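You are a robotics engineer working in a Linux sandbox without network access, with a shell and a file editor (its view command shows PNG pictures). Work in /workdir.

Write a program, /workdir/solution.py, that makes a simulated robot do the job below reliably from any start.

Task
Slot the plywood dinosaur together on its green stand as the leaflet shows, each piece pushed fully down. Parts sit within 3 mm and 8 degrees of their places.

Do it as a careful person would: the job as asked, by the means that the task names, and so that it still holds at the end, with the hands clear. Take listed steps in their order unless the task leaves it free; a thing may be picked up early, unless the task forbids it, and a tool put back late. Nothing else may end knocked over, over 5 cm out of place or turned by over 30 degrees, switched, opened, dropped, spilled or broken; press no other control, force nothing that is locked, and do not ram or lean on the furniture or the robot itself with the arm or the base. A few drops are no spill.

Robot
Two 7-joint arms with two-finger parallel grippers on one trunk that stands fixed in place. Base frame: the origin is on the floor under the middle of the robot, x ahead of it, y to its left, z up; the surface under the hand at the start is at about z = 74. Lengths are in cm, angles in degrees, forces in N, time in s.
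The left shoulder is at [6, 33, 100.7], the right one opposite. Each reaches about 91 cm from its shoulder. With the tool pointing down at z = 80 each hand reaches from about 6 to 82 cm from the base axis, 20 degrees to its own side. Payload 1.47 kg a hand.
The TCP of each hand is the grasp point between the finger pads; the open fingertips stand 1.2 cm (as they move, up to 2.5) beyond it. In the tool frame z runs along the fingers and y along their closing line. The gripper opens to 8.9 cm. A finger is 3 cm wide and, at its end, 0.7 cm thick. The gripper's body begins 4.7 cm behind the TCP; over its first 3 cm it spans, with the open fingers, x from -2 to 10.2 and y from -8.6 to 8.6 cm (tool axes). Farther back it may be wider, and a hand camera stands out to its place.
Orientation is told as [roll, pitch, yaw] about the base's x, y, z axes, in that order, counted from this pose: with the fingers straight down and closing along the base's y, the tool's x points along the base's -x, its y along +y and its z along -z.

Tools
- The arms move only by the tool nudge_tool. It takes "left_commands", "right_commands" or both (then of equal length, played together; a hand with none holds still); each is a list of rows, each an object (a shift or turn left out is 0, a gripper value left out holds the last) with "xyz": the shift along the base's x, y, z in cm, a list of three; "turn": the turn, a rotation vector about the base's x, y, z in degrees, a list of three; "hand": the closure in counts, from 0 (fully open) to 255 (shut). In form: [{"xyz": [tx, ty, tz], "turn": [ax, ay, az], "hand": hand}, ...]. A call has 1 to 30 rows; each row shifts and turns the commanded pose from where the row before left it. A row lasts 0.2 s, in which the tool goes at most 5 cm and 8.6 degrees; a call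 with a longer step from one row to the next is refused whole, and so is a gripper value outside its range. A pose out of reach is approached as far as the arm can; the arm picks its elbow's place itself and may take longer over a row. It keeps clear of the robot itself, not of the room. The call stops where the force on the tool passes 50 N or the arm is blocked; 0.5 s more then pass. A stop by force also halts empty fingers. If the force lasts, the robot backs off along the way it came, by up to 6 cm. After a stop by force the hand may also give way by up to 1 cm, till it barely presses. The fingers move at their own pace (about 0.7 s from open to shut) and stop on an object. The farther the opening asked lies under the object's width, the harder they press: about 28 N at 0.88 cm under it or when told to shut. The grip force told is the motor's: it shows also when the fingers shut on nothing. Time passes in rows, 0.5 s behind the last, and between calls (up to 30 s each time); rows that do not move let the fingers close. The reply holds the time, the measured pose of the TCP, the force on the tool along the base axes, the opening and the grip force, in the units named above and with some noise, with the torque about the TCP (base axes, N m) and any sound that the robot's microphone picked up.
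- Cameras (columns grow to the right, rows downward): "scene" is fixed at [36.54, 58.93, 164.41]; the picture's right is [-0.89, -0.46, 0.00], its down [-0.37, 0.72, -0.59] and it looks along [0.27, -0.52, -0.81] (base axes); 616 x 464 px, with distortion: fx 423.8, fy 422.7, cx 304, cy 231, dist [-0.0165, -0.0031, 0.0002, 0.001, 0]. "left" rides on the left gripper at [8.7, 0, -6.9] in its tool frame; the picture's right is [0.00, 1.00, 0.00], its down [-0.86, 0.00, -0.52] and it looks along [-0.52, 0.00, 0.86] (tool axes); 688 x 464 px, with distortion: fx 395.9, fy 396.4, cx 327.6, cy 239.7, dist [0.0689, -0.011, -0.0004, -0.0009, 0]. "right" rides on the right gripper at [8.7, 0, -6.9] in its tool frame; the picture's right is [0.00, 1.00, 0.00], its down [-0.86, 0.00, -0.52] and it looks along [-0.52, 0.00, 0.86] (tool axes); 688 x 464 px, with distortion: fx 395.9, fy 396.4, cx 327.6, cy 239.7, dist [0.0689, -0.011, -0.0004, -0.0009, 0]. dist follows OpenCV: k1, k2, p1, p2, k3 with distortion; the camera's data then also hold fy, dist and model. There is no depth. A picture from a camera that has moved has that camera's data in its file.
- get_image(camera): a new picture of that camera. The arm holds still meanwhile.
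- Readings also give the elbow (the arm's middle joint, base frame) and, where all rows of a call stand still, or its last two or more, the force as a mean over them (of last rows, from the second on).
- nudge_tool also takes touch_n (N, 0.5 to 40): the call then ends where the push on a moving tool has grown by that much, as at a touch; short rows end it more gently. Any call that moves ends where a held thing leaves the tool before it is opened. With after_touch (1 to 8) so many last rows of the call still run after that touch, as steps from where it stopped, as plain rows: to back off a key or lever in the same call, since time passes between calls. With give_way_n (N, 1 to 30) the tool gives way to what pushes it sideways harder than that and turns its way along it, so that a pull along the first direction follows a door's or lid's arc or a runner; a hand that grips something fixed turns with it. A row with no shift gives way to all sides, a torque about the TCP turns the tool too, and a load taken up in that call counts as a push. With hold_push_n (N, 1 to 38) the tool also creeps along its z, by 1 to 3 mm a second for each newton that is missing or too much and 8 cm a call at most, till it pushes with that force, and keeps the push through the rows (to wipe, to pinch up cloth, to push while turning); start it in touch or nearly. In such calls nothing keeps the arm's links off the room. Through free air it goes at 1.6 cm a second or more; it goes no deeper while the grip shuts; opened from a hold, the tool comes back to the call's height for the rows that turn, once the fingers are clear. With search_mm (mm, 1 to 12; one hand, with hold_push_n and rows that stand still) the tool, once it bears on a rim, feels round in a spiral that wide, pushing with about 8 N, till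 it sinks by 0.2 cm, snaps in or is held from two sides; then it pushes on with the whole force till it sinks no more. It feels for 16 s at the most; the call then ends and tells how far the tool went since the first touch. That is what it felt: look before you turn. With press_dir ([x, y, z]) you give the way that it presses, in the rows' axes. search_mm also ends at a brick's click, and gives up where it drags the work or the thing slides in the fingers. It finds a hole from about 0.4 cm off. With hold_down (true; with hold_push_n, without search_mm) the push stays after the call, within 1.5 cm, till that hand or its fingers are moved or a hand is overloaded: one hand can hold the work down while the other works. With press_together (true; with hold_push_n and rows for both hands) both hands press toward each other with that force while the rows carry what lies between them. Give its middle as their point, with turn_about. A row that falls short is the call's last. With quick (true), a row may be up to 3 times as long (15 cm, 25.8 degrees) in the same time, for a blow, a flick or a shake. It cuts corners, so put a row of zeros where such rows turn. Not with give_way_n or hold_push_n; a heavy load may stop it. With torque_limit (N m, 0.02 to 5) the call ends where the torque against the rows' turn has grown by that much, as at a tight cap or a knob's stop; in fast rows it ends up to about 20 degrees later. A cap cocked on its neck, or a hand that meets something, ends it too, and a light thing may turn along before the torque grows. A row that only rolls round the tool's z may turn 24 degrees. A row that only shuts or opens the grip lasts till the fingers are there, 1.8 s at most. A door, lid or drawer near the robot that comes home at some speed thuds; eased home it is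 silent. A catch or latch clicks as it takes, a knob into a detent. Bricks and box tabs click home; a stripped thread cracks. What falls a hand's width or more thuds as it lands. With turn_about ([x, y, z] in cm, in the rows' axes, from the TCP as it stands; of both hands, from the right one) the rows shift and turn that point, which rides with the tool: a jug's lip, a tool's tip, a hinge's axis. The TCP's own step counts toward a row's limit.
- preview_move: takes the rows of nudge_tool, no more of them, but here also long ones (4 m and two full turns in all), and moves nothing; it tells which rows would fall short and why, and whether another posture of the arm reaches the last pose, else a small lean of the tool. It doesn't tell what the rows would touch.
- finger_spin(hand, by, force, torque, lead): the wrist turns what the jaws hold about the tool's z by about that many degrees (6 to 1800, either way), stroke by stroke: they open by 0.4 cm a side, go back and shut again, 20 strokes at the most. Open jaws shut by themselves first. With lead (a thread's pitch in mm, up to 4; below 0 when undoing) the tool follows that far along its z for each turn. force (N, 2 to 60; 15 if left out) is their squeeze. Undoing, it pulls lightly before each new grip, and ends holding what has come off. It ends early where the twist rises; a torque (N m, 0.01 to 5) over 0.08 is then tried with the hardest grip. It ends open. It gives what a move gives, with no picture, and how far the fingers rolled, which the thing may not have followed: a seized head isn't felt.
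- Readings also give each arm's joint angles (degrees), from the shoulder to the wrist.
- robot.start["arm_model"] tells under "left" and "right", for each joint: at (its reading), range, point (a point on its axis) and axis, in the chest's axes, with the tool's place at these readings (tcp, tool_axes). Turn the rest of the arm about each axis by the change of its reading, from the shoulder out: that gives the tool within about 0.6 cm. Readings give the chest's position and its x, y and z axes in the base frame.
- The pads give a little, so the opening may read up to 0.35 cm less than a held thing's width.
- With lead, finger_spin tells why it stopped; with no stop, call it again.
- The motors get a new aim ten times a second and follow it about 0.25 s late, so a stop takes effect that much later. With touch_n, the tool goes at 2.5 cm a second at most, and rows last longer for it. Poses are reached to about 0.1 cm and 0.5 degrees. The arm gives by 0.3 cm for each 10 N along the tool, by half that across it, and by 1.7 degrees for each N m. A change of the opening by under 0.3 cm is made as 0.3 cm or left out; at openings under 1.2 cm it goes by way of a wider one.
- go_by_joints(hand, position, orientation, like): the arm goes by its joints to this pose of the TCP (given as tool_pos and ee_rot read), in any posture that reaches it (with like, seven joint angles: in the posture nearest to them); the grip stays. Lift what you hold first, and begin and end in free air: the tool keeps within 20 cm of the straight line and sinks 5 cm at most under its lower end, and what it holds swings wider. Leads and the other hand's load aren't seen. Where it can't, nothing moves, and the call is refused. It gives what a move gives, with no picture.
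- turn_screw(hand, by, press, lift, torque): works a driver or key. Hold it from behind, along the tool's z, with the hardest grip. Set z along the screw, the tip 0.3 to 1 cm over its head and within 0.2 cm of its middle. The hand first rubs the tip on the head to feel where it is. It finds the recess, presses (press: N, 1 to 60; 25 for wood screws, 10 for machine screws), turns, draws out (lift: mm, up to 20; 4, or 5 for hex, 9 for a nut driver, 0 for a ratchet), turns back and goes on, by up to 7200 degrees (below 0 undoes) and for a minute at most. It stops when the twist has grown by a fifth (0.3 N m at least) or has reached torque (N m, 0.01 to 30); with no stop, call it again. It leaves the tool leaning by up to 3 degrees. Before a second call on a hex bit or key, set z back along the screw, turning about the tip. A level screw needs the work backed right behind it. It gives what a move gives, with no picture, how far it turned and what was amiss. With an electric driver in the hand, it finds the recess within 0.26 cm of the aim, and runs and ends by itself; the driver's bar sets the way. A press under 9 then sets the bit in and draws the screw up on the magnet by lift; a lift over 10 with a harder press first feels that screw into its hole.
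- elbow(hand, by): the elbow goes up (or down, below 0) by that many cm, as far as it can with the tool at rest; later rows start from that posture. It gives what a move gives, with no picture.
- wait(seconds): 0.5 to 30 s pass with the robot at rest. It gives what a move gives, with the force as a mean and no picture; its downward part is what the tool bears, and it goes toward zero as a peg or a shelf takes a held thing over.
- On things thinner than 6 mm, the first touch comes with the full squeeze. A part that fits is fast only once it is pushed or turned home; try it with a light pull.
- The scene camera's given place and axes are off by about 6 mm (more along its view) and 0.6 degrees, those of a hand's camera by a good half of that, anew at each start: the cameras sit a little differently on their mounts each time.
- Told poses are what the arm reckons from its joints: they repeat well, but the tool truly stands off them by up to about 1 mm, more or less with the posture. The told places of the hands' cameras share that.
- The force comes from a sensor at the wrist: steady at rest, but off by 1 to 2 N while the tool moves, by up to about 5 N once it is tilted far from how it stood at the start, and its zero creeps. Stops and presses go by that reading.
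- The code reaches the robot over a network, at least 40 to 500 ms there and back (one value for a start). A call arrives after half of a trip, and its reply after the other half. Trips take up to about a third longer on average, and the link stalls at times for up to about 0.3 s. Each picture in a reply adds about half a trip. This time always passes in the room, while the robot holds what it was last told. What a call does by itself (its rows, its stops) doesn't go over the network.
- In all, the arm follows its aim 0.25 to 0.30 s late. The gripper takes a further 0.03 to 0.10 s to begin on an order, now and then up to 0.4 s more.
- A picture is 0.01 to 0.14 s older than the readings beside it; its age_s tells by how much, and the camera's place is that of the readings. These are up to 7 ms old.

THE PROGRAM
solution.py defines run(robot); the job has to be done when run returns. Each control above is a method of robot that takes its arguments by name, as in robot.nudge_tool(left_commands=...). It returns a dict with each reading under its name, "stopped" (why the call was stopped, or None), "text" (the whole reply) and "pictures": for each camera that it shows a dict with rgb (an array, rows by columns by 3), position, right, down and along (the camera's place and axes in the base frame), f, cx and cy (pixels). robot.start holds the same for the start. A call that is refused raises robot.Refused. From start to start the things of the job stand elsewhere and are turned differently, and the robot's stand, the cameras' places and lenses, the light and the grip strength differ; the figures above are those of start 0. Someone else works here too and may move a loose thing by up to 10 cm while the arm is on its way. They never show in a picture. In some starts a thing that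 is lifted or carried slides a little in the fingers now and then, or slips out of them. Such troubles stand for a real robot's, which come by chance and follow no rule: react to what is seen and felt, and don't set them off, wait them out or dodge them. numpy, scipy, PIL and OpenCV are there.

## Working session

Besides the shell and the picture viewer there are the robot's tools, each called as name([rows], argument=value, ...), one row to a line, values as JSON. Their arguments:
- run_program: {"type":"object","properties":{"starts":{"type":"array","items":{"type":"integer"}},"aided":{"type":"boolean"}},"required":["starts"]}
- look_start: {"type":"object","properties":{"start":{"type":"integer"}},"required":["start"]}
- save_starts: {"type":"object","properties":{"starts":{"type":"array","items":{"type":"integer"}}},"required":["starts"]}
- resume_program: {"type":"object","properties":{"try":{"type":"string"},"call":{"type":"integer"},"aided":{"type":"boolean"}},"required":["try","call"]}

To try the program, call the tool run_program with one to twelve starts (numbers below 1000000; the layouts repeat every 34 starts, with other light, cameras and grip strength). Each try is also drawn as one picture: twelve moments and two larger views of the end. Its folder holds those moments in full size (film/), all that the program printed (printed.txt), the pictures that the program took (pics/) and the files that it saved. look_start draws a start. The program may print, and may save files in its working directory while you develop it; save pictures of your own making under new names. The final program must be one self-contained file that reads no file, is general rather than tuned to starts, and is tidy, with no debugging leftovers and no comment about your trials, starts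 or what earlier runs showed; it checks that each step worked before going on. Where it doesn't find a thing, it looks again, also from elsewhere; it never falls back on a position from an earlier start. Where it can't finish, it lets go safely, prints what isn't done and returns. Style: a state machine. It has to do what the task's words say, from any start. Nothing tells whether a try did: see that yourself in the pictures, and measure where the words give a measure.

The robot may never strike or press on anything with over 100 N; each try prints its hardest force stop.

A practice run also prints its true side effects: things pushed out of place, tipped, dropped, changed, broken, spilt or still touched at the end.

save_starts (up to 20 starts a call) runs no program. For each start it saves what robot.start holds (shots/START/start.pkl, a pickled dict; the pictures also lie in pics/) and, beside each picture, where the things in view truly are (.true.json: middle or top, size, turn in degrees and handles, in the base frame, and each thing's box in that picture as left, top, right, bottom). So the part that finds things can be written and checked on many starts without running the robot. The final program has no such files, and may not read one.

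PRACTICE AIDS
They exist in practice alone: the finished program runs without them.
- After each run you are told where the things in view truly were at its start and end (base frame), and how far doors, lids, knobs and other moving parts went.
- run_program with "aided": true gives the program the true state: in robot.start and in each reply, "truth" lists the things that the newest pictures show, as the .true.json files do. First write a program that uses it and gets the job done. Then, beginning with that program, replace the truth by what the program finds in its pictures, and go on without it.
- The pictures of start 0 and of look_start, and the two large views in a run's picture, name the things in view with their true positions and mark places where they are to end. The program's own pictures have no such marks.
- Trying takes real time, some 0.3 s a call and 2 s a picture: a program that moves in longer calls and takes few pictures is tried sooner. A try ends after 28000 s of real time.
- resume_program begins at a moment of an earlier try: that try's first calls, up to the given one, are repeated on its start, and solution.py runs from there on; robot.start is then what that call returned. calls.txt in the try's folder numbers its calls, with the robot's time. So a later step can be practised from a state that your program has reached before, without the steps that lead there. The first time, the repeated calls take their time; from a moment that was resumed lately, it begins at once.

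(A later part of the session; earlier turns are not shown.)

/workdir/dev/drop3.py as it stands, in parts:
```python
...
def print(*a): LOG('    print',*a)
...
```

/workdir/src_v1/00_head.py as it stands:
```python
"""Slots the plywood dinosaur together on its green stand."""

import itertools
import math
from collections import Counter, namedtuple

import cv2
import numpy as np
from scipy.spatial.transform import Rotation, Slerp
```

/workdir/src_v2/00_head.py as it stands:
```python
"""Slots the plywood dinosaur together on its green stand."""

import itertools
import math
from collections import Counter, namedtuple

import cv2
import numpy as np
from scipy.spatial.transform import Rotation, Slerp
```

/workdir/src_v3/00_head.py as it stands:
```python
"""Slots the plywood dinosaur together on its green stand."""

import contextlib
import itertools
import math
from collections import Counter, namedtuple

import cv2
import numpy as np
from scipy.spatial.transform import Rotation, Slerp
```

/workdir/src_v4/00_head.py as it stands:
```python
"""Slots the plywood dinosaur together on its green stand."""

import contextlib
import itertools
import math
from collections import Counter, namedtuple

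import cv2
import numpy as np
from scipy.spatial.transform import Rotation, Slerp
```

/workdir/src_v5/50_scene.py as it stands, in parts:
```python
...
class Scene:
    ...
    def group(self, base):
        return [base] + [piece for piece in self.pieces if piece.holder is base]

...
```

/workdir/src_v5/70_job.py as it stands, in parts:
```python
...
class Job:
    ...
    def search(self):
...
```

```bash
cd /workdir && cat > dev/shorts.py <<'E'
import glob,re,collections,sys
tab=collections.defaultdict(list)
for d in sorted(glob.glob('runs/0*')):
    try: L=open(d+'/log.txt').read().split('\n')
    except: continue
    hold=''
    for l in L:
        if 'PLAN' in l: hold=l
        m=re.search(r'INSERT (\w+).*shorts \[(.*?)\]',l)
        if m and 'stand' in hold:
            s=[float(x) for x in m.group(2).split()]
            tab[m.group(1)].append((d[5:],'left' if ' left ' in hold else 'right',s))
for k,v in tab.items():
    bad=[x for x in v if x[2] and x[2][0]>0.25]
    print(k,len(v),len(bad))
    if k in sys.argv[1:]:
        for x in v: print('   ',*x)
    else: print('    ',[x[2] for x in bad][:14])
E
python3 dev/shorts.py teal | cut -c1-330
```

```text
front 62 10
     [[2.53, 2.32, 2.27, 2.27, 2.27, 2.3], [1.82, 0.01], [1.55, 0.06], [2.29, 2.28], [1.64, 1.69], [1.55, 1.63, 1.85, 1.61, 1.57, 1.63, 1.87, 1.86], [1.57, 1.52, 0.03], [1.81, 0.02], [1.61], [1.59, 0.02]]
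hind 56 6
     [[1.53, 0.05], [1.54, 1.52, 0.06], [0.49, 0.47, 0.49, 0.48, 0.46, 0.45, 0.57, 0.41], [1.52, 0.04], [1.83, 0.06], [1.86, 0.0]]
backbone 52 2
     [[1.6, 1.63], [1.76, -0.05]]
orange 54 13
     [[1.36, 0.05], [1.37, -0.0], [1.37, 0.1], [1.4, 1.45], [1.37, -0.0], [1.33, 0.01], [1.34, -0.01], [1.34, -0.01], [1.38, 0.03], [2.44, 1.57, 1.56], [1.33, 1.37], [1.37, -0.0], [1.31, -0.01]]
red 49 5
     [[1.27, -0.14], [1.27, -0.06], [1.49, 0.2], [2.27, -0.19], [1.33, -0.06]]
teal 57 27
    018_start1 left [1.39, 0.05]
    018_start13 left [0.02]
    021_start13 left [0.03]
    021_start24 left [0.0]
    021_start27 left [0.03]
    022_start27 left [0.05]
    022_start33 left [1.38, 1.34, -0.0]
    022_start4 left [1.36, 0.02]
    023_start344 left [1.38, 0.05]
    023_start349 left [1.41, 0.05]
    023_start352 left [1.4, -0.01]
    023_start362 left [0.03]
    023_start364 left [1.39, 0.05]
    024_start349 left [1.4, 0.0]
    024_start350 left [0.06]
    024_start354 left [0.03]
    024_start355 left [0.06]
    024_start362 left [0.05]
    024_start372 left [0.03]
    025_start343 left [0.02]
    025_start351 left [0.03]
    025_start356 left [0.03]
    025_start359 left [0.04]
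    026_start374 left [1.45, 0.06]
    026_start379 left [-0.02]
    026_start380 left [0.03]
    026_start381 left [1.35, 0.03]
    026_start382 left [1.38, 1.45]
    026_start382 left [1.38, 0.0]
    026_start391 left [0.09]
    026_start392 left [0.01]
    026_start395 left [0.06]
    026_start397 left [-0.02]
    026_start399 left [0.06]
    028_start400 left [3.84, 1.57, 1.57]
    028_start400 left [0.03]
    029_start376 left [1.47, 0.07]
    029_start377 left [0.01]
    029_start402 left [0.05]
    029_start403 left [1.37, 1.37]
    029_start403 left [-0.02]
    029_start404 left [0.01]
    029_start405 left [1.38, 0.03]
    030_start11 left [1.35, -0.01]
    030_start16 left [0.02]
    030_start19 left [1.41, 1.2]
    030_start19 left [1.43, 1.41, -0.0]
    030_start20 left [1.35, 0.0]
    030_start418 left [1.43, 1.39]
    030_start418 left [1.39, 0.04]
    030_start425 left [0.01]
    030_start426 left [1.44, 1.4]
    030_start426 left [1.44, 1.41, 0.04]
    030_start429 left [0.02]
    030_start431 left [1.46, 1.15]
    030_start433 left [1.42, 1.41]
    030_start433 left [1.36, -0.0]
green 51 7
     [[1.27, 0.02], [1.43, 0.04], [1.35, 0.02], [1.33, -0.04], [1.33, 0.0], [1.38, 1.37], [1.31, -0.01]]
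yellow 48 2
     [[1.33, -0.05], [1.32, -0.06]]
pink 48 0
     []
purple 49 3
     [[0.59, 0.58, 0.46, 0.49, 0.42, 0.34, 0.36, 0.42], [1.56, -0.31], [0.34, 0.15]]
blue 47 9
     [[1.32, -0.06], [1.34, 0.02], [1.29, 0.04], [1.44, 0.03], [3.13, 3.08], [4.7, 3.06, 2.87], [3.14, 3.1, 2.94, 2.81], [1.33, -0.01], [1.33, 0.02]]
horns 46 8
     [[1.51, -0.38], [1.41, 1.28, 1.34, 1.24, 1.21, 1.24], [1.45, 1.35, 1.35, 1.3, 1.21, 1.34], [1.59, -0.33], [1.97, 2.0, 1.93, 1.91, 1.99, 1.85], [1.46, -0.46], [1.55, -0.38], [3.41, 2.55, 2.43]]
frill 43 1
     [[3.85, 1.86, 1.84]]
```

```bash
cd /workdir && cat src/40_arm.py
```

```text
# ---------------------------------------------------------------- the arms

DOWN = turn("y", 180)
TIP = 2.5
FULL_OPENING = 8.9
WRIST_BEHIND, WRIST_ASIDE, LONGEST_STRETCH = 24.7, 7.6, 63.3
ROW_CM, ROW_DEGREES, ROWS_A_CALL = 4.0, 8.0, 30
FINEST_SHIFT, FINEST_TURN = 0.1, 0.5

# The hand: fingers as seen along the tool's x (from the pad's lower edge), the rest as seen along its y.
ALONG_X = pose(rot=[[0, 0, 1], [1, 0, 0], [0, 1, 0]])
FINGER = [Shape([[(0, 0), (0.72, 0), (0.72, -4), (0, -4)]], -1.6, 1.6, None),
          Shape([[(0.7, -1.3), (1.45, -1.3), (1.45, -4), (0.7, -4)]], -0.9, 0.9, None),
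          Shape([[(0, -3.9), (1.7, -3.9), (3.5, -5.7), (4.4, -8), (4.4, -10), (0, -10)]], -1.9, 1.9, None, 0.5)]
PALM = [Shape([[(-2, -4.7), (2, -4.7), (4.5, -9), (4.5, -28), (-6.5, -28), (-6.5, -11), (-2, -7.7)]], -5, 5, None, 0.6),
        Shape([[(7, -7.5), (10.2, -5.6), (12, -8.7), (4, -17), (4, -12)]], -2, 2, None, 0.6)]
# The wrist as seen along its axis, with x up the forearm.
WRIST = Shape([arc((0, 0), (4.3, 4.3), 90, 270, 7) + [(16, -4.3), (16, 4.3)]], -9.3, 9.3, None, 1.0)


def tip_length(opening):
    """How far the fingertips stand beyond the TCP."""
    return TIP - 5.5 + math.sqrt(5.5 ** 2 - (opening / 2 - 0.85) ** 2)


def finger_bodies(T, opening):
    return [Body(shape, Link(T @ turn("z", side) @ shift(0, opening / 2, tip_length(opening)) @ ALONG_X))
            for side in (0, 180) for shape in FINGER]


def hand_bodies(T, opening):
    return finger_bodies(T, opening) + [Body(shape, Link(T @ UPRIGHT)) for shape in PALM]


def clamped(T):
    """A piece's pose in the tool's frame once the pads have pressed it flat between them."""
    normal = np.array([0, math.copysign(1, T[1, 2]), 0])
    across = T[:3, 0] * (1, 0, 1) / math.hypot(T[0, 0], T[2, 0])
    return pose(T[:3, 3] * (1, 0, 1), np.column_stack([across, np.cross(normal, across), normal]))


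def pointing_down(T):
    """The nearest tool pose with the fingers straight down."""
    level = T @ DOWN
    return shift(*T[:3, 3]) @ turn("z", bearing((level[0, 0] + level[1, 1], level[1, 0] - level[0, 1]))) @ DOWN


def camera_pose(picture):
    u, _, vt = np.linalg.svd(np.array([picture["right"], picture["down"], picture["along"]]).T)
    return pose(picture["position"], u @ vt)


def colour_cast(rgb):
    """The colour that the camera gives to grey, from the table and the other pale things."""
    pixels = np.asarray(rgb, float)[::4, ::4].reshape(-1, 3) + 1
    cast = np.ones(3)
    for most in (0.3, 0.15):
        even = pixels / cast
        pale = pixels[(even.min(1) > (1 - most) * even.max(1)) & (even.max(1) > np.percentile(even.max(1), 25))]
        if len(pale) > 200:
            cast = np.median(pale / pale.mean(1, keepdims=True), 0)
    return cast


class Trouble(Exception):
    """A step did not go as it should."""


class Arm:
    """One arm with its gripper and camera."""

    def __init__(self, robot, side):
        self.robot, self.side = robot, side
        self.sign = 1 if side == "left" else -1
        start = robot.start
        chest = pose(start["chest position"], np.array(start["chest axes"]).T)
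        self.shoulder = apply(chest, start["arm_model"][side]["point"][0])
        self.link = Link(np.eye(4))
        self.other, self.holding = None, False
        self._read(start)
        picture = start["pictures"][side]
        self.white = colour_cast(picture["rgb"])
        self.mounts = [inverse(self.T) @ camera_pose(picture)]
        self.mount = self.mounts[0]
        self.mount_error = Link(np.eye(4), (0.25,) * 6)

    @property
    def T(self):
        return self.link.T

    def _read(self, reply):
        def value(name):
            return reply[f"{self.side}_{name}"]
        attitude = Rotation.from_euler("xyz", value("ee_rot"), degrees=True).as_matrix()
        self.link.reset(pose(value("tool_pos"), attitude) @ DOWN, (0,) * 6)
        self.opening, self.joints = value("grip_width"), value("joint angles")

    def _call(self, tool, **arguments):
        """Runs one of the robot's moves and checks that neither hand has lost its piece; False if it was stopped."""
        reply = tool(**arguments)
        self._read(reply)
        for arm in (self, self.other):
            has_left = all(words in str(reply["stopped"]) for words in (f"{arm.side} hand", "left the tool"))
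            if arm.holding and (has_left or reply[f"{arm.side}_grip_width"] < PLY / 2):
                arm.holding = False
                arm._read(reply)
                raise Trouble(f"the piece slipped out of the {arm.side} hand")
        return not reply["stopped"]

    # Seeing

    def look(self):
        picture = self.robot.get_image(camera=self.side)["pictures"][self.side]
        camera = camera_pose(picture)
        self.mounts.append(inverse(self.T) @ camera)
        mounts = np.array(self.mounts)
        self.mount = pose(mounts[:, :3, 3].mean(0), Rotation.from_matrix(mounts[:, :3, :3]).mean().as_matrix())
        self.link.reset(camera @ inverse(self.mount), (0,) * 6)
        return View(picture, (Link(camera, (0.06,) * 6), self.mount_error), self.white,
                    finger_bodies(self.T, self.opening))

    def sighting(self, point, distance, heading, tilt):
        """The tool pose at which the camera looks at the point. Tilt leans the tool away from the camera's side."""
        T = turn("z", heading) @ turn("y", tilt) @ DOWN
        return shift(*(point - apply(T @ self.mount, (0, 0, distance)))) @ T

    # Reaching

    def stretch(self, T):
        """From the shoulder to the wrist (cm), and how far the last joint is off its middle (degrees)."""
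        to_wrist = (0, 0, -WRIST_BEHIND) - apply(inverse(T), self.shoulder)
        return math.hypot(math.hypot(*to_wrist[:2]) - WRIST_ASIDE, to_wrist[2]), bearing(to_wrist)

    def reaches(self, T, spare=0):
        length, roll = self.stretch(T)
        return 25 < length < LONGEST_STRETCH - spare and abs(roll) < 145

    def strain(self, T):
        length, roll = max(self.stretch(T), self.stretch(shift(z=6) @ T))
        return (max(0, length - 56) / 6) ** 2 + max(0, length - 61.5) ** 2 + (roll / 120) ** 2

    def is_wound_up(self):
        return max(abs(angle) for angle in self.joints[0:5:2]) > 120 or abs(self.joints[6]) > 165

    def wrist(self, T):
        """The body of the wrist, with the tool at T."""
        joint = T @ turn("z", self.stretch(T)[1]) @ shift(-WRIST_ASIDE, 0, -WRIST_BEHIND) @ UPRIGHT
        return Body(WRIST, Link(joint @ turn("z", bearing(apply(inverse(joint), self.shoulder + (0, 0, 40))))))

    def bodies(self, T, opening):
        return hand_bodies(T, opening) + [self.wrist(T)]

    def outline(self, T):
        """Points along the middle of the hand, its camera and the forearm, with the tool at T."""
        hand = apply(T, [(0, 0, 0), (0, 0, -8), (9, 0, -8), (0, 0, -16), (0, 0, -WRIST_BEHIND)])
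        return np.vstack([hand, np.linspace(hand[-1], self.shoulder + (0, 0, 29), 8)])

    def room(self, T):
        """How far this arm's middle line, with the tool at T, is from that of the other arm."""
        return np.linalg.norm(self.outline(T)[:, None] - self.other.outline(self.other.T), axis=-1).min()

    def way(self, start, target):
        """Poses on the straight way between two poses, turning the way round that the last joint allows."""
        def heading(T):
            about = bearing(apply(T, (0, 0, -WRIST_BEHIND)) - self.shoulder) + 180 + self.stretch(T)[1]
            return about + wrap(bearing(-pointing_down(T)[:, 0]) - about)
        first, last = heading(start), heading(target)
        lean, end = (turn("z", -first) @ start)[:3, :3], (turn("z", -last) @ target)[:3, :3]
        swing = rot_vector(end @ lean.T)
        count = 2 + int(max(gap(start, target)[0] / 2, abs(last - first) / 5, np.linalg.norm(swing) / 0.1))
        return [shift(*(start[:3, 3] + t * (target - start)[:3, 3])) @ turn("z", first + t * (last - first))
                @ pose(rot=rot_matrix(t * swing) @ lean) for t in np.linspace(0, 1, count)]

    # Moving

    def nudge(self, rows, **options):
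        return self._call(self.robot.nudge_tool, **{f"{self.side}_commands": rows}, **options)

    def _rows(self, poses, step, step_degrees):
        poses = [self.T, *poses]
        gaps = np.array([gap(a, b) for a, b in zip(poses, poses[1:])]) / (step, step_degrees)
        marks = np.append(0, np.cumsum(gaps.max(1) + 1e-6))
        stops = np.linspace(0, marks[-1], math.ceil(marks[-1]) + 1)
        places = np.stack([np.interp(stops, marks, [T[axis, 3] for T in poses]) for axis in range(3)], 1)
        attitudes = Slerp(marks, Rotation.from_matrix([T[:3, :3] for T in poses]))(stops)
        turns = (attitudes[1:] * attitudes[:-1].inv()).as_rotvec(degrees=True)
        return [{"xyz": xyz.tolist(), "turn": by.tolist()} for xyz, by in zip(np.diff(places, axis=0), turns)]

    def _preview(self, rows):
        return self.robot.preview_move(**{f"{self.side}_commands": rows[:ROWS_A_CALL]})["text"]

    def can_follow(self, poses):
        return "fall short" not in self._preview(self._rows(poses, 2 * ROW_CM, 2 * ROW_DEGREES))

    def has_posture_for(self, T):
        return "no clear posture" not in self._preview(self._rows([T], 2 * ROW_CM, 2 * ROW_DEGREES))

    def move(self, *poses, step=ROW_CM, **options):
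        """Goes through the poses; False where a call was stopped."""
        rows = self._rows(poses, step, ROW_DEGREES)
        return all(self.nudge(rows[i:i + ROWS_A_CALL], **options) for i in range(0, len(rows), ROWS_A_CALL))

    def move_by_joints(self, T):
        """Goes to the pose, with the elbow up and no joint wound up if there is a way; False where there is none."""
        length, roll = self.stretch(T)
        easy = np.array([-self.sign * bearing(apply(T, (0, 0, -WRIST_BEHIND)) - self.shoulder), 2 * length - 90, 0,
                         215 - 2.4 * length, 0, 70, self.sign * roll])
        attitude = Rotation.from_matrix((T @ DOWN)[:3, :3]).as_euler("xyz", degrees=True)
        for like in np.linspace(easy, self.joints, 3):
            with contextlib.suppress(self.robot.Refused):
                return self._call(self.robot.go_by_joints, hand=self.side, position=T[:3, 3].tolist(),
                                  orientation=attitude.tolist(), like=like.tolist())
        return False

    def settle(self, target, point):
        """Takes out what is left of the error in the pose, most exactly for a point of the tool's frame."""
        for turning in (True, True, False, False, False):
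            by = np.degrees(rot_vector(target[:3, :3] @ self.T[:3, :3].T))
            by *= turning * (np.abs(by) > 0.6 * FINEST_TURN)
            off = (target - self.T)[:3, 3] if by.any() else apply(target, point) - apply(self.T, point)
            off *= np.abs(off) > np.array([0.55, 0.55, 1.5]) * FINEST_SHIFT
            if by.any() or off.any():
                self.nudge([{"xyz": np.clip(off, -1, 1).tolist(), "turn": np.clip(by, -3, 3).tolist()}])

    def rise(self, by, **options):
        return self.move(shift(z=by) @ self.T, **options)

    def advance(self, by, **options):
        return self.move(self.T @ shift(z=by), **options)

    def feel_down(self):
        return self.nudge([{}] * 3, hold_push_n=11, search_mm=3, press_dir=[0, 0, -1])

    # Gripping

    def set_opening(self, opening):
        if abs(opening - self.opening) > 0.2:
            self.nudge([{"hand": round(float(np.interp(opening, (0, 0.4, 1.6, FULL_OPENING), (255, 240, 209, 0))))}])

    def grasp(self, width):
        """Shuts the fingers; False unless they stop on something of about that width."""
        self.set_opening(0)
        self.holding = abs(self.opening - width) < 0.4 * width
        return self.holding

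    def holds_faces(self):
        return self.opening < 1.4 * PLY

    def let_go(self, opening):
        self.holding = False
        self.set_opening(opening)
```

```bash
cd /workdir && sed -n '196,214p' runs/030_start431/calls.txt | cut -c1-200; awk '/PLAN teal/{f=1} /TROUBLE/{if(f)exit} f' runs/030_start431/log.txt | cut -c1-200; python3 - <<'E'
import glob,re,collections
for d in sorted(glob.glob('runs/02[346]*')+glob.glob('runs/030*')):
    L=open(d+'/log.txt').read().split('\n'); row={}
    for l in L:
        if 'PLAN' in l: hold=l
        m=re.search(r'INSERT (\w+).*shorts \[(.*?)\]',l)
        if m and 'stand' in hold:
            s=[float(x) for x in m.group(2).split()]
            if s and s[0]>.25: row.setdefault(m.group(1),s[0])
    print(d[5:],row)
E
```

```text
196 318.0 s preview_move
197 321.1 s nudge_tool
198 321.2 s get_image
199 322.4 s nudge_tool
200 324.1 s nudge_tool
201 327.9 s go_by_joints
202 328.1 s get_image
203 328.2 s get_image
204 330.9 s nudge_tool
205 334.2 s nudge_tool
206 335.8 s nudge_tool
207 337.8 s nudge_tool
208 338.7 s nudge_tool
209 339.7 s nudge_tool
210 341.7 s go_by_joints
211 341.9 s get_image
212 342.1 s get_image
213 345.0 s nudge_tool
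214 346.1 s nudge_tool
  PLAN teal rib left stand cost 1.0 w0.6 at [-0.1  9. ] dir [-0.2 -1.  -0. ]
[184 298s] pick
    refit ['189_left'] block 0.97 [-0.01  0.01 -0.03 -0.   -0.    0.01]
    grasp left 0.6 0.6 [-0.3, 0.1, 0.5] lean 10
[194 317s] carry
    refit ['198_left'] stand 0.91 [-0.02  0.04 -0.02  0.   -0.01 -0.01]
[198 321s] align
    refit ['202_left', '203_right'] stand 0.91 [ 0.01  0.02 -0.01  0.01 -0.    0.01] ('cam', ([-0.04, -0.05,  0.09,  0.02,  0.05,  0.02]))
    refit_piece ['202_left', '203_right'] [(0.9), (0.95)] [ 0.05 -0.02 -0.02 -0.04 -0.02 -0.11]
    refit_piece ['202_left', '203_right'] [(0.9), (0.95)] [ 0.    0.   -0.01  0.03  0.04  0.01]
    refit_piece ['202_left', '203_right'] [(0.9), (0.95)] [-0.    0.   -0.    0.02  0.03  0.01]
    refit ['202_left', '203_right'] stand 0.91 [ 0.   -0.   -0.01  0.01 -0.   -0.  ] ('cam', ([-0.05, -0.06,  0.07,  0.02,  0.05,  0.02]))
      held [(0.9), (0.95)] [-0.02  0.01 -0.02 -0.06  0.   -0.09]
[203 328s] insert
      push entry [-0.03  4.64  0.04 -0.16  0.04 -0.07] F [0.4  0.   0.29] M [ 0.07  0.01 -0.05]
      push 5 [-0.05  1.46 -0.   -0.16  0.04 -0.17] F [0.41 0.3  0.59] M [ 0.08 -0.01 -0.04]
      push 11 [-0.02  1.15 -0.04 -0.06  0.02  0.03] F [ 0.11 -1.5   0.5 ] M [ 0.15  0.   -0.05]
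    INSERT teal rib [-0.04  7.39  0.01  0.04  0.   -0.17] shorts [1.46 1.15] NOTE
[207 338s] align
    refit ['211_left', '212_right'] stand 0.29 [-0.   -0.03  0.    0.01  0.02  0.02] ('cam', ([ 0.02, -0.08,  0.03,  0.06,  0.03,  0.01]))
    refit_piece ['211_left', '212_right'] [(0.86), (0.78)] [ 0.28 -0.05 -0.04  0.15 -0.09  1.17]
    refit_piece ['211_left', '212_right'] [(0.86), (0.78)] [ 0.01  0.   -0.02  0.12  0.04 -0.02]
    refit_piece ['211_left', '212_right'] [(0.86), (0.78)] [-0.    0.   -0.01  0.05  0.05 -0.  ]
    refit ['211_left', '212_right'] stand 0.29 [-0.   -0.    0.01  0.01  0.01 -0.  ] ('cam', ([-0.  , -0.1 ,  0.01,  0.06,  0.04, -0.  ]))
      held [(0.86), (0.78)] [-0.05  0.05 -0.06  0.07 -0.06 -0.08]
023_start344 {'teal': 1.38}
023_start349 {'teal': 1.41}
023_start350 {}
023_start352 {'orange': 1.37, 'teal': 1.4}
023_start355 {}
023_start362 {}
023_start364 {'teal': 1.39, 'blue': 1.32}
023_start372 {}
024_start349 {'teal': 1.4}
024_start350 {'front': 1.82, 'green': 1.27}
024_start354 {'horns': 1.97}
024_start355 {'yellow': 1.33}
024_start362 {}
024_start372 {'orange': 1.37}
026_start374 {'front': 1.55, 'hind': 1.52, 'orange': 1.4, 'teal': 1.45, 'yellow': 1.32, 'blue': 1.34}
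026_start379 {'hind': 1.83}
026_start380 {}
026_start381 {'orange': 1.33, 'teal': 1.35}
026_start382 {'teal': 1.38}
026_start391 {}
026_start392 {'front': 2.29, 'red': 1.49, 'blue': 1.29}
026_start395 {'front': 1.64, 'orange': 1.34, 'green': 1.35, 'horns': 1.55}
026_start397 {'orange': 1.34, 'blue': 1.44}
026_start399 {'backbone': 1.6, 'orange': 1.38}
030_start11 {'red': 1.33, 'teal': 1.35}
030_start16 {'green': 1.31}
030_start19 {'teal': 1.41}
030_start20 {'teal': 1.35, 'purple': 0.34}
030_start418 {'teal': 1.43}
030_start425 {}
030_start426 {'teal': 1.44, 'blue': 1.33}
030_start429 {}
030_start431 {'teal': 1.46}
030_start433 {'teal': 1.42}
```

```bash
cd /workdir && cat > dev/x_probe.py <<'E'

def run(robot):
    np.set_printoptions(precision=2,suppress=True)
    def n(rows,**k): return robot.nudge_tool(left_commands=rows,**k)
    r=n([{}]*3); p0=np.array(r['left_tool_pos']); f0=np.array(r['left_wrist_force'])
    print('p0',p0,f0,r['left_ee_rot'])
    r=n([{'xyz':[0,0,-0.5]}]*5,touch_n=3)
    for dx in (0,-.1,-.2,.1,.2,0):
        p=np.array(r['left_tool_pos'])
        r=n([{'xyz':[p0[0]+dx-p[0],0,0]},{},{}]); f1=np.array(r['left_wrist_force'])
        r=n([{'xyz':[0,0,-0.15]}]*10,touch_n=3)
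        p=np.array(r['left_tool_pos'])
        print(dx,'short',round(p[2]-p0[2]+4.64,2),'at',(p-p0)[:2],'F before',f1-f0,'after',np.array(r['left_wrist_force'])-f0,r['stopped'] and r['stopped'][:30])
        r=n([{'xyz':[0,0,(p0[2]-2.5-p[2])/3]}]*3)
    for t in r['truth']:
        if t['centre'][2]>81.5: print(t['name'],t['centre'],t['yaw'],t.get('tilt'))
E
cat src/00_head.py dev/x_probe.py > solution.py; cat src/00_head.py
```

```text
"""Slots the plywood dinosaur together on its green stand."""

import contextlib
import copy
import itertools
import math
from collections import Counter, namedtuple

import cv2
import numpy as np
from scipy.spatial.transform import Rotation, Slerp
```

resume_program(try="030_start431", call=204, aided=true)

```text
start 431: the program ran to its end; ended at 362 s after 20 calls; force stops 0; side effects: dino rib teal is still touched; picture: runs/031_start431/film.png
truly, at the start (base frame, cm): dinosaur stand middle [57.5, 20.9, 75.3], turned -91.0 degrees; dinosaur backbone middle [40.1, 25.4, 78.8], turned -89.0 degrees; front legs piece middle [54.8, 52.3, 82.1], turned -96.0 degrees; hind legs piece middle [62.6, -9.6, 82.2], turned -76.0 degrees; dinosaur rib middle [54.1, 45.4, 79.6], turned -96.0 degrees; dinosaur rib middle [55.2, 55.8, 80.3], turned -96.0 degrees; dinosaur rib middle [64.3, -16.4, 80.7], turned -76.0 degrees; dinosaur rib middle [60.9, -2.8, 80.5], turned -76.0 degrees; dinosaur rib middle [54.4, 48.8, 80.0], turned -96.0 degrees; dinosaur rib middle [65.2, -19.8, 79.1], turned -76.0 degrees; dinosaur rib middle [55.9, 62.8, 78.6], turned -96.0 degrees; dinosaur rib middle [61.7, -6.2, 78.1], turned -76.0 degrees; neck frill middle [63.5, -13.0, 79.0], turned -76.0 degrees; horns piece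 middle [55.5, 59.3, 78.8], turned -96.0 degrees; grooved batten middle [40.1, 25.3, 75.1], turned -89.0 degrees; slotted parts block middle [63.0, -11.3, 75.1], turned -76.0 degrees
truly, at the end (base frame, cm): dinosaur stand middle [57.5, 20.9, 75.3], turned -91.0 degrees; dinosaur backbone middle [57.5, 21.1, 87.2], turned -91.0 degrees; front legs piece middle [57.6, 27.5, 82.1], turned -91.0 degrees; hind legs piece middle [57.4, 13.5, 82.2], turned -91.0 degrees; dinosaur rib middle [57.6, 30.3, 86.9], turned -91.0 degrees; dinosaur rib middle [57.5, 24.7, 87.7], turned -91.0 degrees; dinosaur rib middle [64.3, -16.4, 80.7], turned -76.0 degrees; dinosaur rib middle [60.9, -2.8, 80.5], turned -76.0 degrees; dinosaur rib middle [57.5, 16.3, 90.3], turned -91.0 degrees; dinosaur rib middle [65.2, -19.8, 79.1], turned -76.0 degrees; dinosaur rib middle [55.9, 62.8, 78.6], turned -96.0 degrees; dinosaur rib middle [61.7, -6.2, 78.1], turned -76.0 degrees; neck frill middle [63.5, -13.0, 79.0], turned -76.0 degrees; horns piece middle [55.5, 59.3, 78.8], turned -96.0 degrees; grooved batten middle [40.1, 25.3, 75.1], turned -89.0 degrees; slotted parts block middle [63.0, -11.3, 75.1], turned -76.0 degrees
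p0 [57.35 16.33 98.57] [-0.6  0.7 -0.2] [-0.1, 10.0, 179.3]
0 short 1.38 at [-0.01 -0.03] F before [-0.1 -0.5  0.2] after [ 0.3 -0.7  0.3] stopped in row 7 (left hand): 
-0.1 short 0.65 at [-0.08 -0.02] F before [ 0.5 -0.7 -0.1] after [ 0.3 -0.5 -0.3] None
-0.2 short 0.65 at [-0.18  0.06] F before [ 0.2 -0.5  0.1] after [ 0.4 -0.4  0. ] None
0.1 short 1.48 at [ 0.05 -0.03] F before [ 0.5 -0.5  0.6] after [ 0.6 -0.6  1. ] stopped in row 6 (left hand): 
0.2 short 1.54 at [ 0.24 -0.06] F before [ 0.  -0.3 -0.3] after [-0.2  0.2  0.7] stopped in row 7 (left hand): 
0 short 1.44 at [ 0.05 -0.02] F before [ 0.2 -0.7  0.4] after [ 0.2 -0.5  0.6] stopped in row 7 (left hand): 
dinosaur backbone [57.5, 21.1, 87.2] -91.0 0
front legs piece [57.6, 27.5, 82.1] -91.0 0
hind legs piece [57.4, 13.5, 82.2] -91.0 0
dinosaur rib [57.6, 30.3, 86.9] -91.0 0
dinosaur rib [57.5, 24.7, 87.7] -91.0 0
dinosaur rib [57.5, 16.3, 90.3] -91.0 0
```

```bash
cd /workdir && python3 - <<'E'
import cv2,numpy as np
a=cv2.imread('runs/030_start431/ov_203_right.jpg'); b=cv2.imread('runs/030_start431/ov_202_left.jpg')
h,w=a.shape[:2]
c=cv2.resize(a[130:530,260:580],None,fx=2.2,fy=2.2,interpolation=cv2.INTER_CUBIC)
d=cv2.resize(b[100:500,250:570],None,fx=2.2,fy=2.2,interpolation=cv2.INTER_CUBIC)
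cv2.imwrite('view/teal.jpg',np.hstack([c,d]))
E
cat src/30_vision.py
```

```text
# ---------------------------------------------------------------- fitting shapes to pictures

class View:
    """A picture, its camera's place, and the bodies that may stand in front of the lens."""

    def __init__(self, picture, chain, white, blinds=()):
        self.chain, self.blinds = chain, list(blinds)
        self.focal = np.array([picture["f"], picture.get("fy", picture["f"])])
        self.centre = np.array([picture["cx"], picture["cy"]])
        self.lens = np.array(picture.get("dist", np.zeros(5)), float)
        self.rgb = cv2.GaussianBlur(np.asarray(picture["rgb"], np.float32) / np.float32(white), (0, 0), 0.7)
        self.size = np.array(self.rgb.shape[1::-1])
        self.masks = {}

    @property
    def T(self):
        return chained(self.chain)

    def match(self, colour, pixels, palette=COLOURS):
        """How well the pixels have that colour, from 0 to 1."""
        bounds = hue, tolerance, least, most = palette[colour]
        if bounds not in self.masks:
            h, s, v = cv2.split(cv2.cvtColor(self.rgb, cv2.COLOR_RGB2HSV))
            fits = np.clip(2 - np.abs(wrap(h - hue)) / tolerance, 0, 1)
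            fits *= np.clip(1 + np.minimum(s - least, most - s) / 0.12, 0, 1)
            self.masks[bounds] = np.uint8(255 * fits * np.clip(v / 10 - 1, 0, 1))
        return self.sample(self.masks[bounds], pixels) / np.float32(255)

    def project(self, points):
        """Pixels of points of the base frame; far outside the picture for those not in view."""
        local = apply(inverse(self.T), points)
        depth = np.maximum(local[..., 2], 0.5)
        x, y = local[..., 0] / depth, local[..., 1] / depth
        k1, k2, p1, p2, k3 = self.lens
        r2 = np.minimum(x * x + y * y, 2)
        gain = 1 + r2 * (k1 + r2 * (k2 + r2 * k3))
        bent = np.stack([x * gain + 2 * p1 * x * y + p2 * (r2 + 2 * x * x),
                         y * gain + 2 * p2 * x * y + p1 * (r2 + 2 * y * y)], -1)
        return np.where(((r2 < 2) & (depth > 0.5))[..., None], bent * self.focal + self.centre, -1000)

    def shows(self, pixels, border=0):
        return ((pixels >= border) & (pixels <= self.size - 1 - border)).all(-1)

    def distance(self, point):
        """From the camera to the point; infinite if that is outside the picture."""
        return math.dist(self.T[:3, 3], point) if self.shows(self.project(point)) else math.inf

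    @staticmethod
    def sample(image, pixels):
        return cv2.remap(image, pixels.astype(np.float32), None, cv2.INTER_LINEAR, borderMode=cv2.BORDER_REPLICATE)

    def unhidden(self, points, bodies, margin=0.1):
        seen = np.ones(len(points), bool)
        eye = self.T[:3, 3]
        for body in [*bodies, *self.blinds]:
            back = inverse(body.T)
            seen[seen] = ~body.shape.hides(apply(back, points[seen]), apply(back, eye), margin)
        return seen


class Edges:
    """The edges of one body that one view should show, and the picture's edges near them."""

    def __init__(self, view, body, others, reach):
        self.view, self.body = view, body
        shape, T = body.shape, body.T
        eye = apply(inverse(T), view.T[:3, 3])
        sight = eye - shape.points
        far = np.linalg.norm(sight, axis=1)
        sight /= far[:, None]
        facing_a, facing_b = np.sum(sight * shape.normals_a, 1), np.sum(sight * shape.normals_b, 1)
        outline = (facing_a > 0) != (facing_b > 0)
        rim_pixels = facing_b * (shape.high[2] - shape.low[2]) * view.focal[0] / far
        blurred = (shape.tangents[:, 2] == 0) & (rim_pixels > 0.7) & (rim_pixels < 2.5)
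        crease = (facing_a > 0) & (rim_pixels > 2.5) & shape.sharp
        keep = np.flatnonzero((outline | crease) & ~blurred & (np.abs(np.sum(sight * shape.tangents, 1)) < 0.97))
        keep = keep[view.shows(view.project(apply(T, shape.points[keep])), 4)]
        lifted = shape.points[keep] + 0.03 * (shape.normals_a[keep] + shape.normals_b[keep])
        keep = keep[~shape.hides(lifted, eye, -0.025)]
        keep = keep[view.unhidden(apply(T, shape.points[keep]), [b for b in others if b is not body])]
        self.points, self.outline = shape.points[keep], outline[keep]
        self.count = len(keep)
        if self.count:
            self.pixels = view.project(apply(T, self.points))
            along = view.project(apply(T, self.points + 0.01 * shape.tangents[keep])) - self.pixels
            along /= np.linalg.norm(along, axis=1, keepdims=True)
            self.across = along[:, ::-1] * (1, -1)
            inward = -0.01 * (shape.normals_a[keep] + shape.normals_b[keep])
            inward = view.project(apply(T, self.points + inward)) - self.pixels
            self.across[np.sum(inward * self.across, 1) > 0] *= -1
            self._find_steps(along, int(reach) + 4)

    def _find_steps(self, along, reach):
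        """Steps of colour on a line across each edge point: where they lie and how likely they are."""
        offsets = np.arange(-reach, reach + 1)
        lines = self.pixels[:, None] + offsets[:, None] * self.across[:, None]
        rgb = sum(self.view.sample(self.view.rgb, lines + k * along[:, None]) for k in (-1.5, 0, 1.5)) / 3
        slope = np.linalg.norm(rgb[:, 2:] - rgb[:, :-2], axis=2)
        before, here, after = slope[:, :-2], slope[:, 1:-1], slope[:, 2:]
        peak = (here >= before) & (here > after)
        self.steps = offsets[2:-2] + peak * 0.5 * (after - before) / np.maximum(2 * here - before - after, 1e-6)
        contrast = here / (rgb[:, 2:-2].mean(2) + 30)
        match = self.view.match(self.body.shape.colour, lines)
        shaded = self.view.match(self.body.shape.colour, lines, IN_SHADE)
        inside, outside = np.maximum(match, 0.3 * shaded)[:, :-4], match[:, 4:]
        suits = np.where(self.outline[:, None], (0.05 + 0.95 * inside) * (1 - 0.6 * outside),
                         0.05 + 0.6 * np.minimum(inside, outside))
        self.likely = peak * np.clip((contrast - 0.04) / 0.16, 0, 1) * suits

    def moved(self, points):
        return np.sum((self.view.project(points) - self.pixels) * self.across, 1)

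    def sensitive_to(self, direction):
        return np.abs(self.moved(apply(self.body.T, self.points) + 0.1 * direction)) > 0.6

    def errors(self, spread):
        """For each point, the pixels to the edge that it most likely belongs to, and a weight."""
        to_steps = self.steps - self.moved(apply(self.body.T, self.points))[:, None]
        votes = self.likely * np.exp(-0.5 * (to_steps / spread) ** 2)
        total = votes.sum(1)
        return np.sum(votes * to_steps, 1) / (total + 1e-9), total / (total + 0.15)

    def jacobian(self, free):
        points = apply(self.body.T, self.points)
        moved = self.moved(points)
        slope = np.stack([(self.moved(points + 1e-3 * axis) - moved) * 1e3 for axis in np.eye(3)], 1)
        columns = np.zeros((self.count, len(free), 6))
        for chain, sign in ((self.body.chain, 1), (self.view.chain, -1)):
            T = np.eye(4)
            for link in chain:
                axes = (T @ link.base)[:3, :3]
                T = T @ link.T
                if link in free:
                    twist = np.hstack([slope @ axes, np.cross(points - T[:3, 3], slope) @ axes])
                    columns[:, free.index(link)] += sign * twist * link.sigma
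        return columns.reshape(self.count, -1)


def edges_in(shots, reach):
    found = [Edges(view, body, [*bodies, *others], reach) for view, bodies, others in shots for body in bodies]
    return [edges for edges in found if edges.count]


def fit(shots, free, reaches=(8, 4, 2)):
    """Moves the free links till the bodies' edges lie on those in the pictures.

    Each shot is (view, bodies to fit, other bodies that may hide them).
    """
    for reach in reaches:
        found = edges_in(shots, reach)
        for spread in np.array([0.6, 0.5, 0.4, 0.35]) * reach:
            spread = max(spread, 0.8)
            normal = np.eye(6 * len(free))
            pull = -np.concatenate([link.change for link in free])
            for edges in found:
                errors, weights = edges.errors(spread)
                jacobian = edges.jacobian(free)
                weighted = jacobian.T * (weights / (1 + spread ** 2))
                normal += weighted @ jacobian
                pull += weighted @ errors
            for link, step in zip(free, np.linalg.solve(normal, pull).reshape(-1, 6)):
                link.step(step)


def agreement(shots):
    """The share of the bodies' outlines that the pictures show where they should be."""
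    weights = [edges.errors(1.0)[1][edges.outline] for edges in edges_in(shots, 2)]
    return sum(np.sum(w > 0.4) for w in weights) / (sum(len(w) for w in weights) + 5)


def agreement_along(shots, direction):
    """The same share among those parts of the outlines that a shift in this direction would move."""
    weights = [edges.errors(1.0)[1][edges.outline & edges.sensitive_to(direction)] for edges in edges_in(shots, 2)]
    return (sum(np.sum(w > 0.4) for w in weights) + 8) / (sum(len(w) for w in weights) + 8)
```

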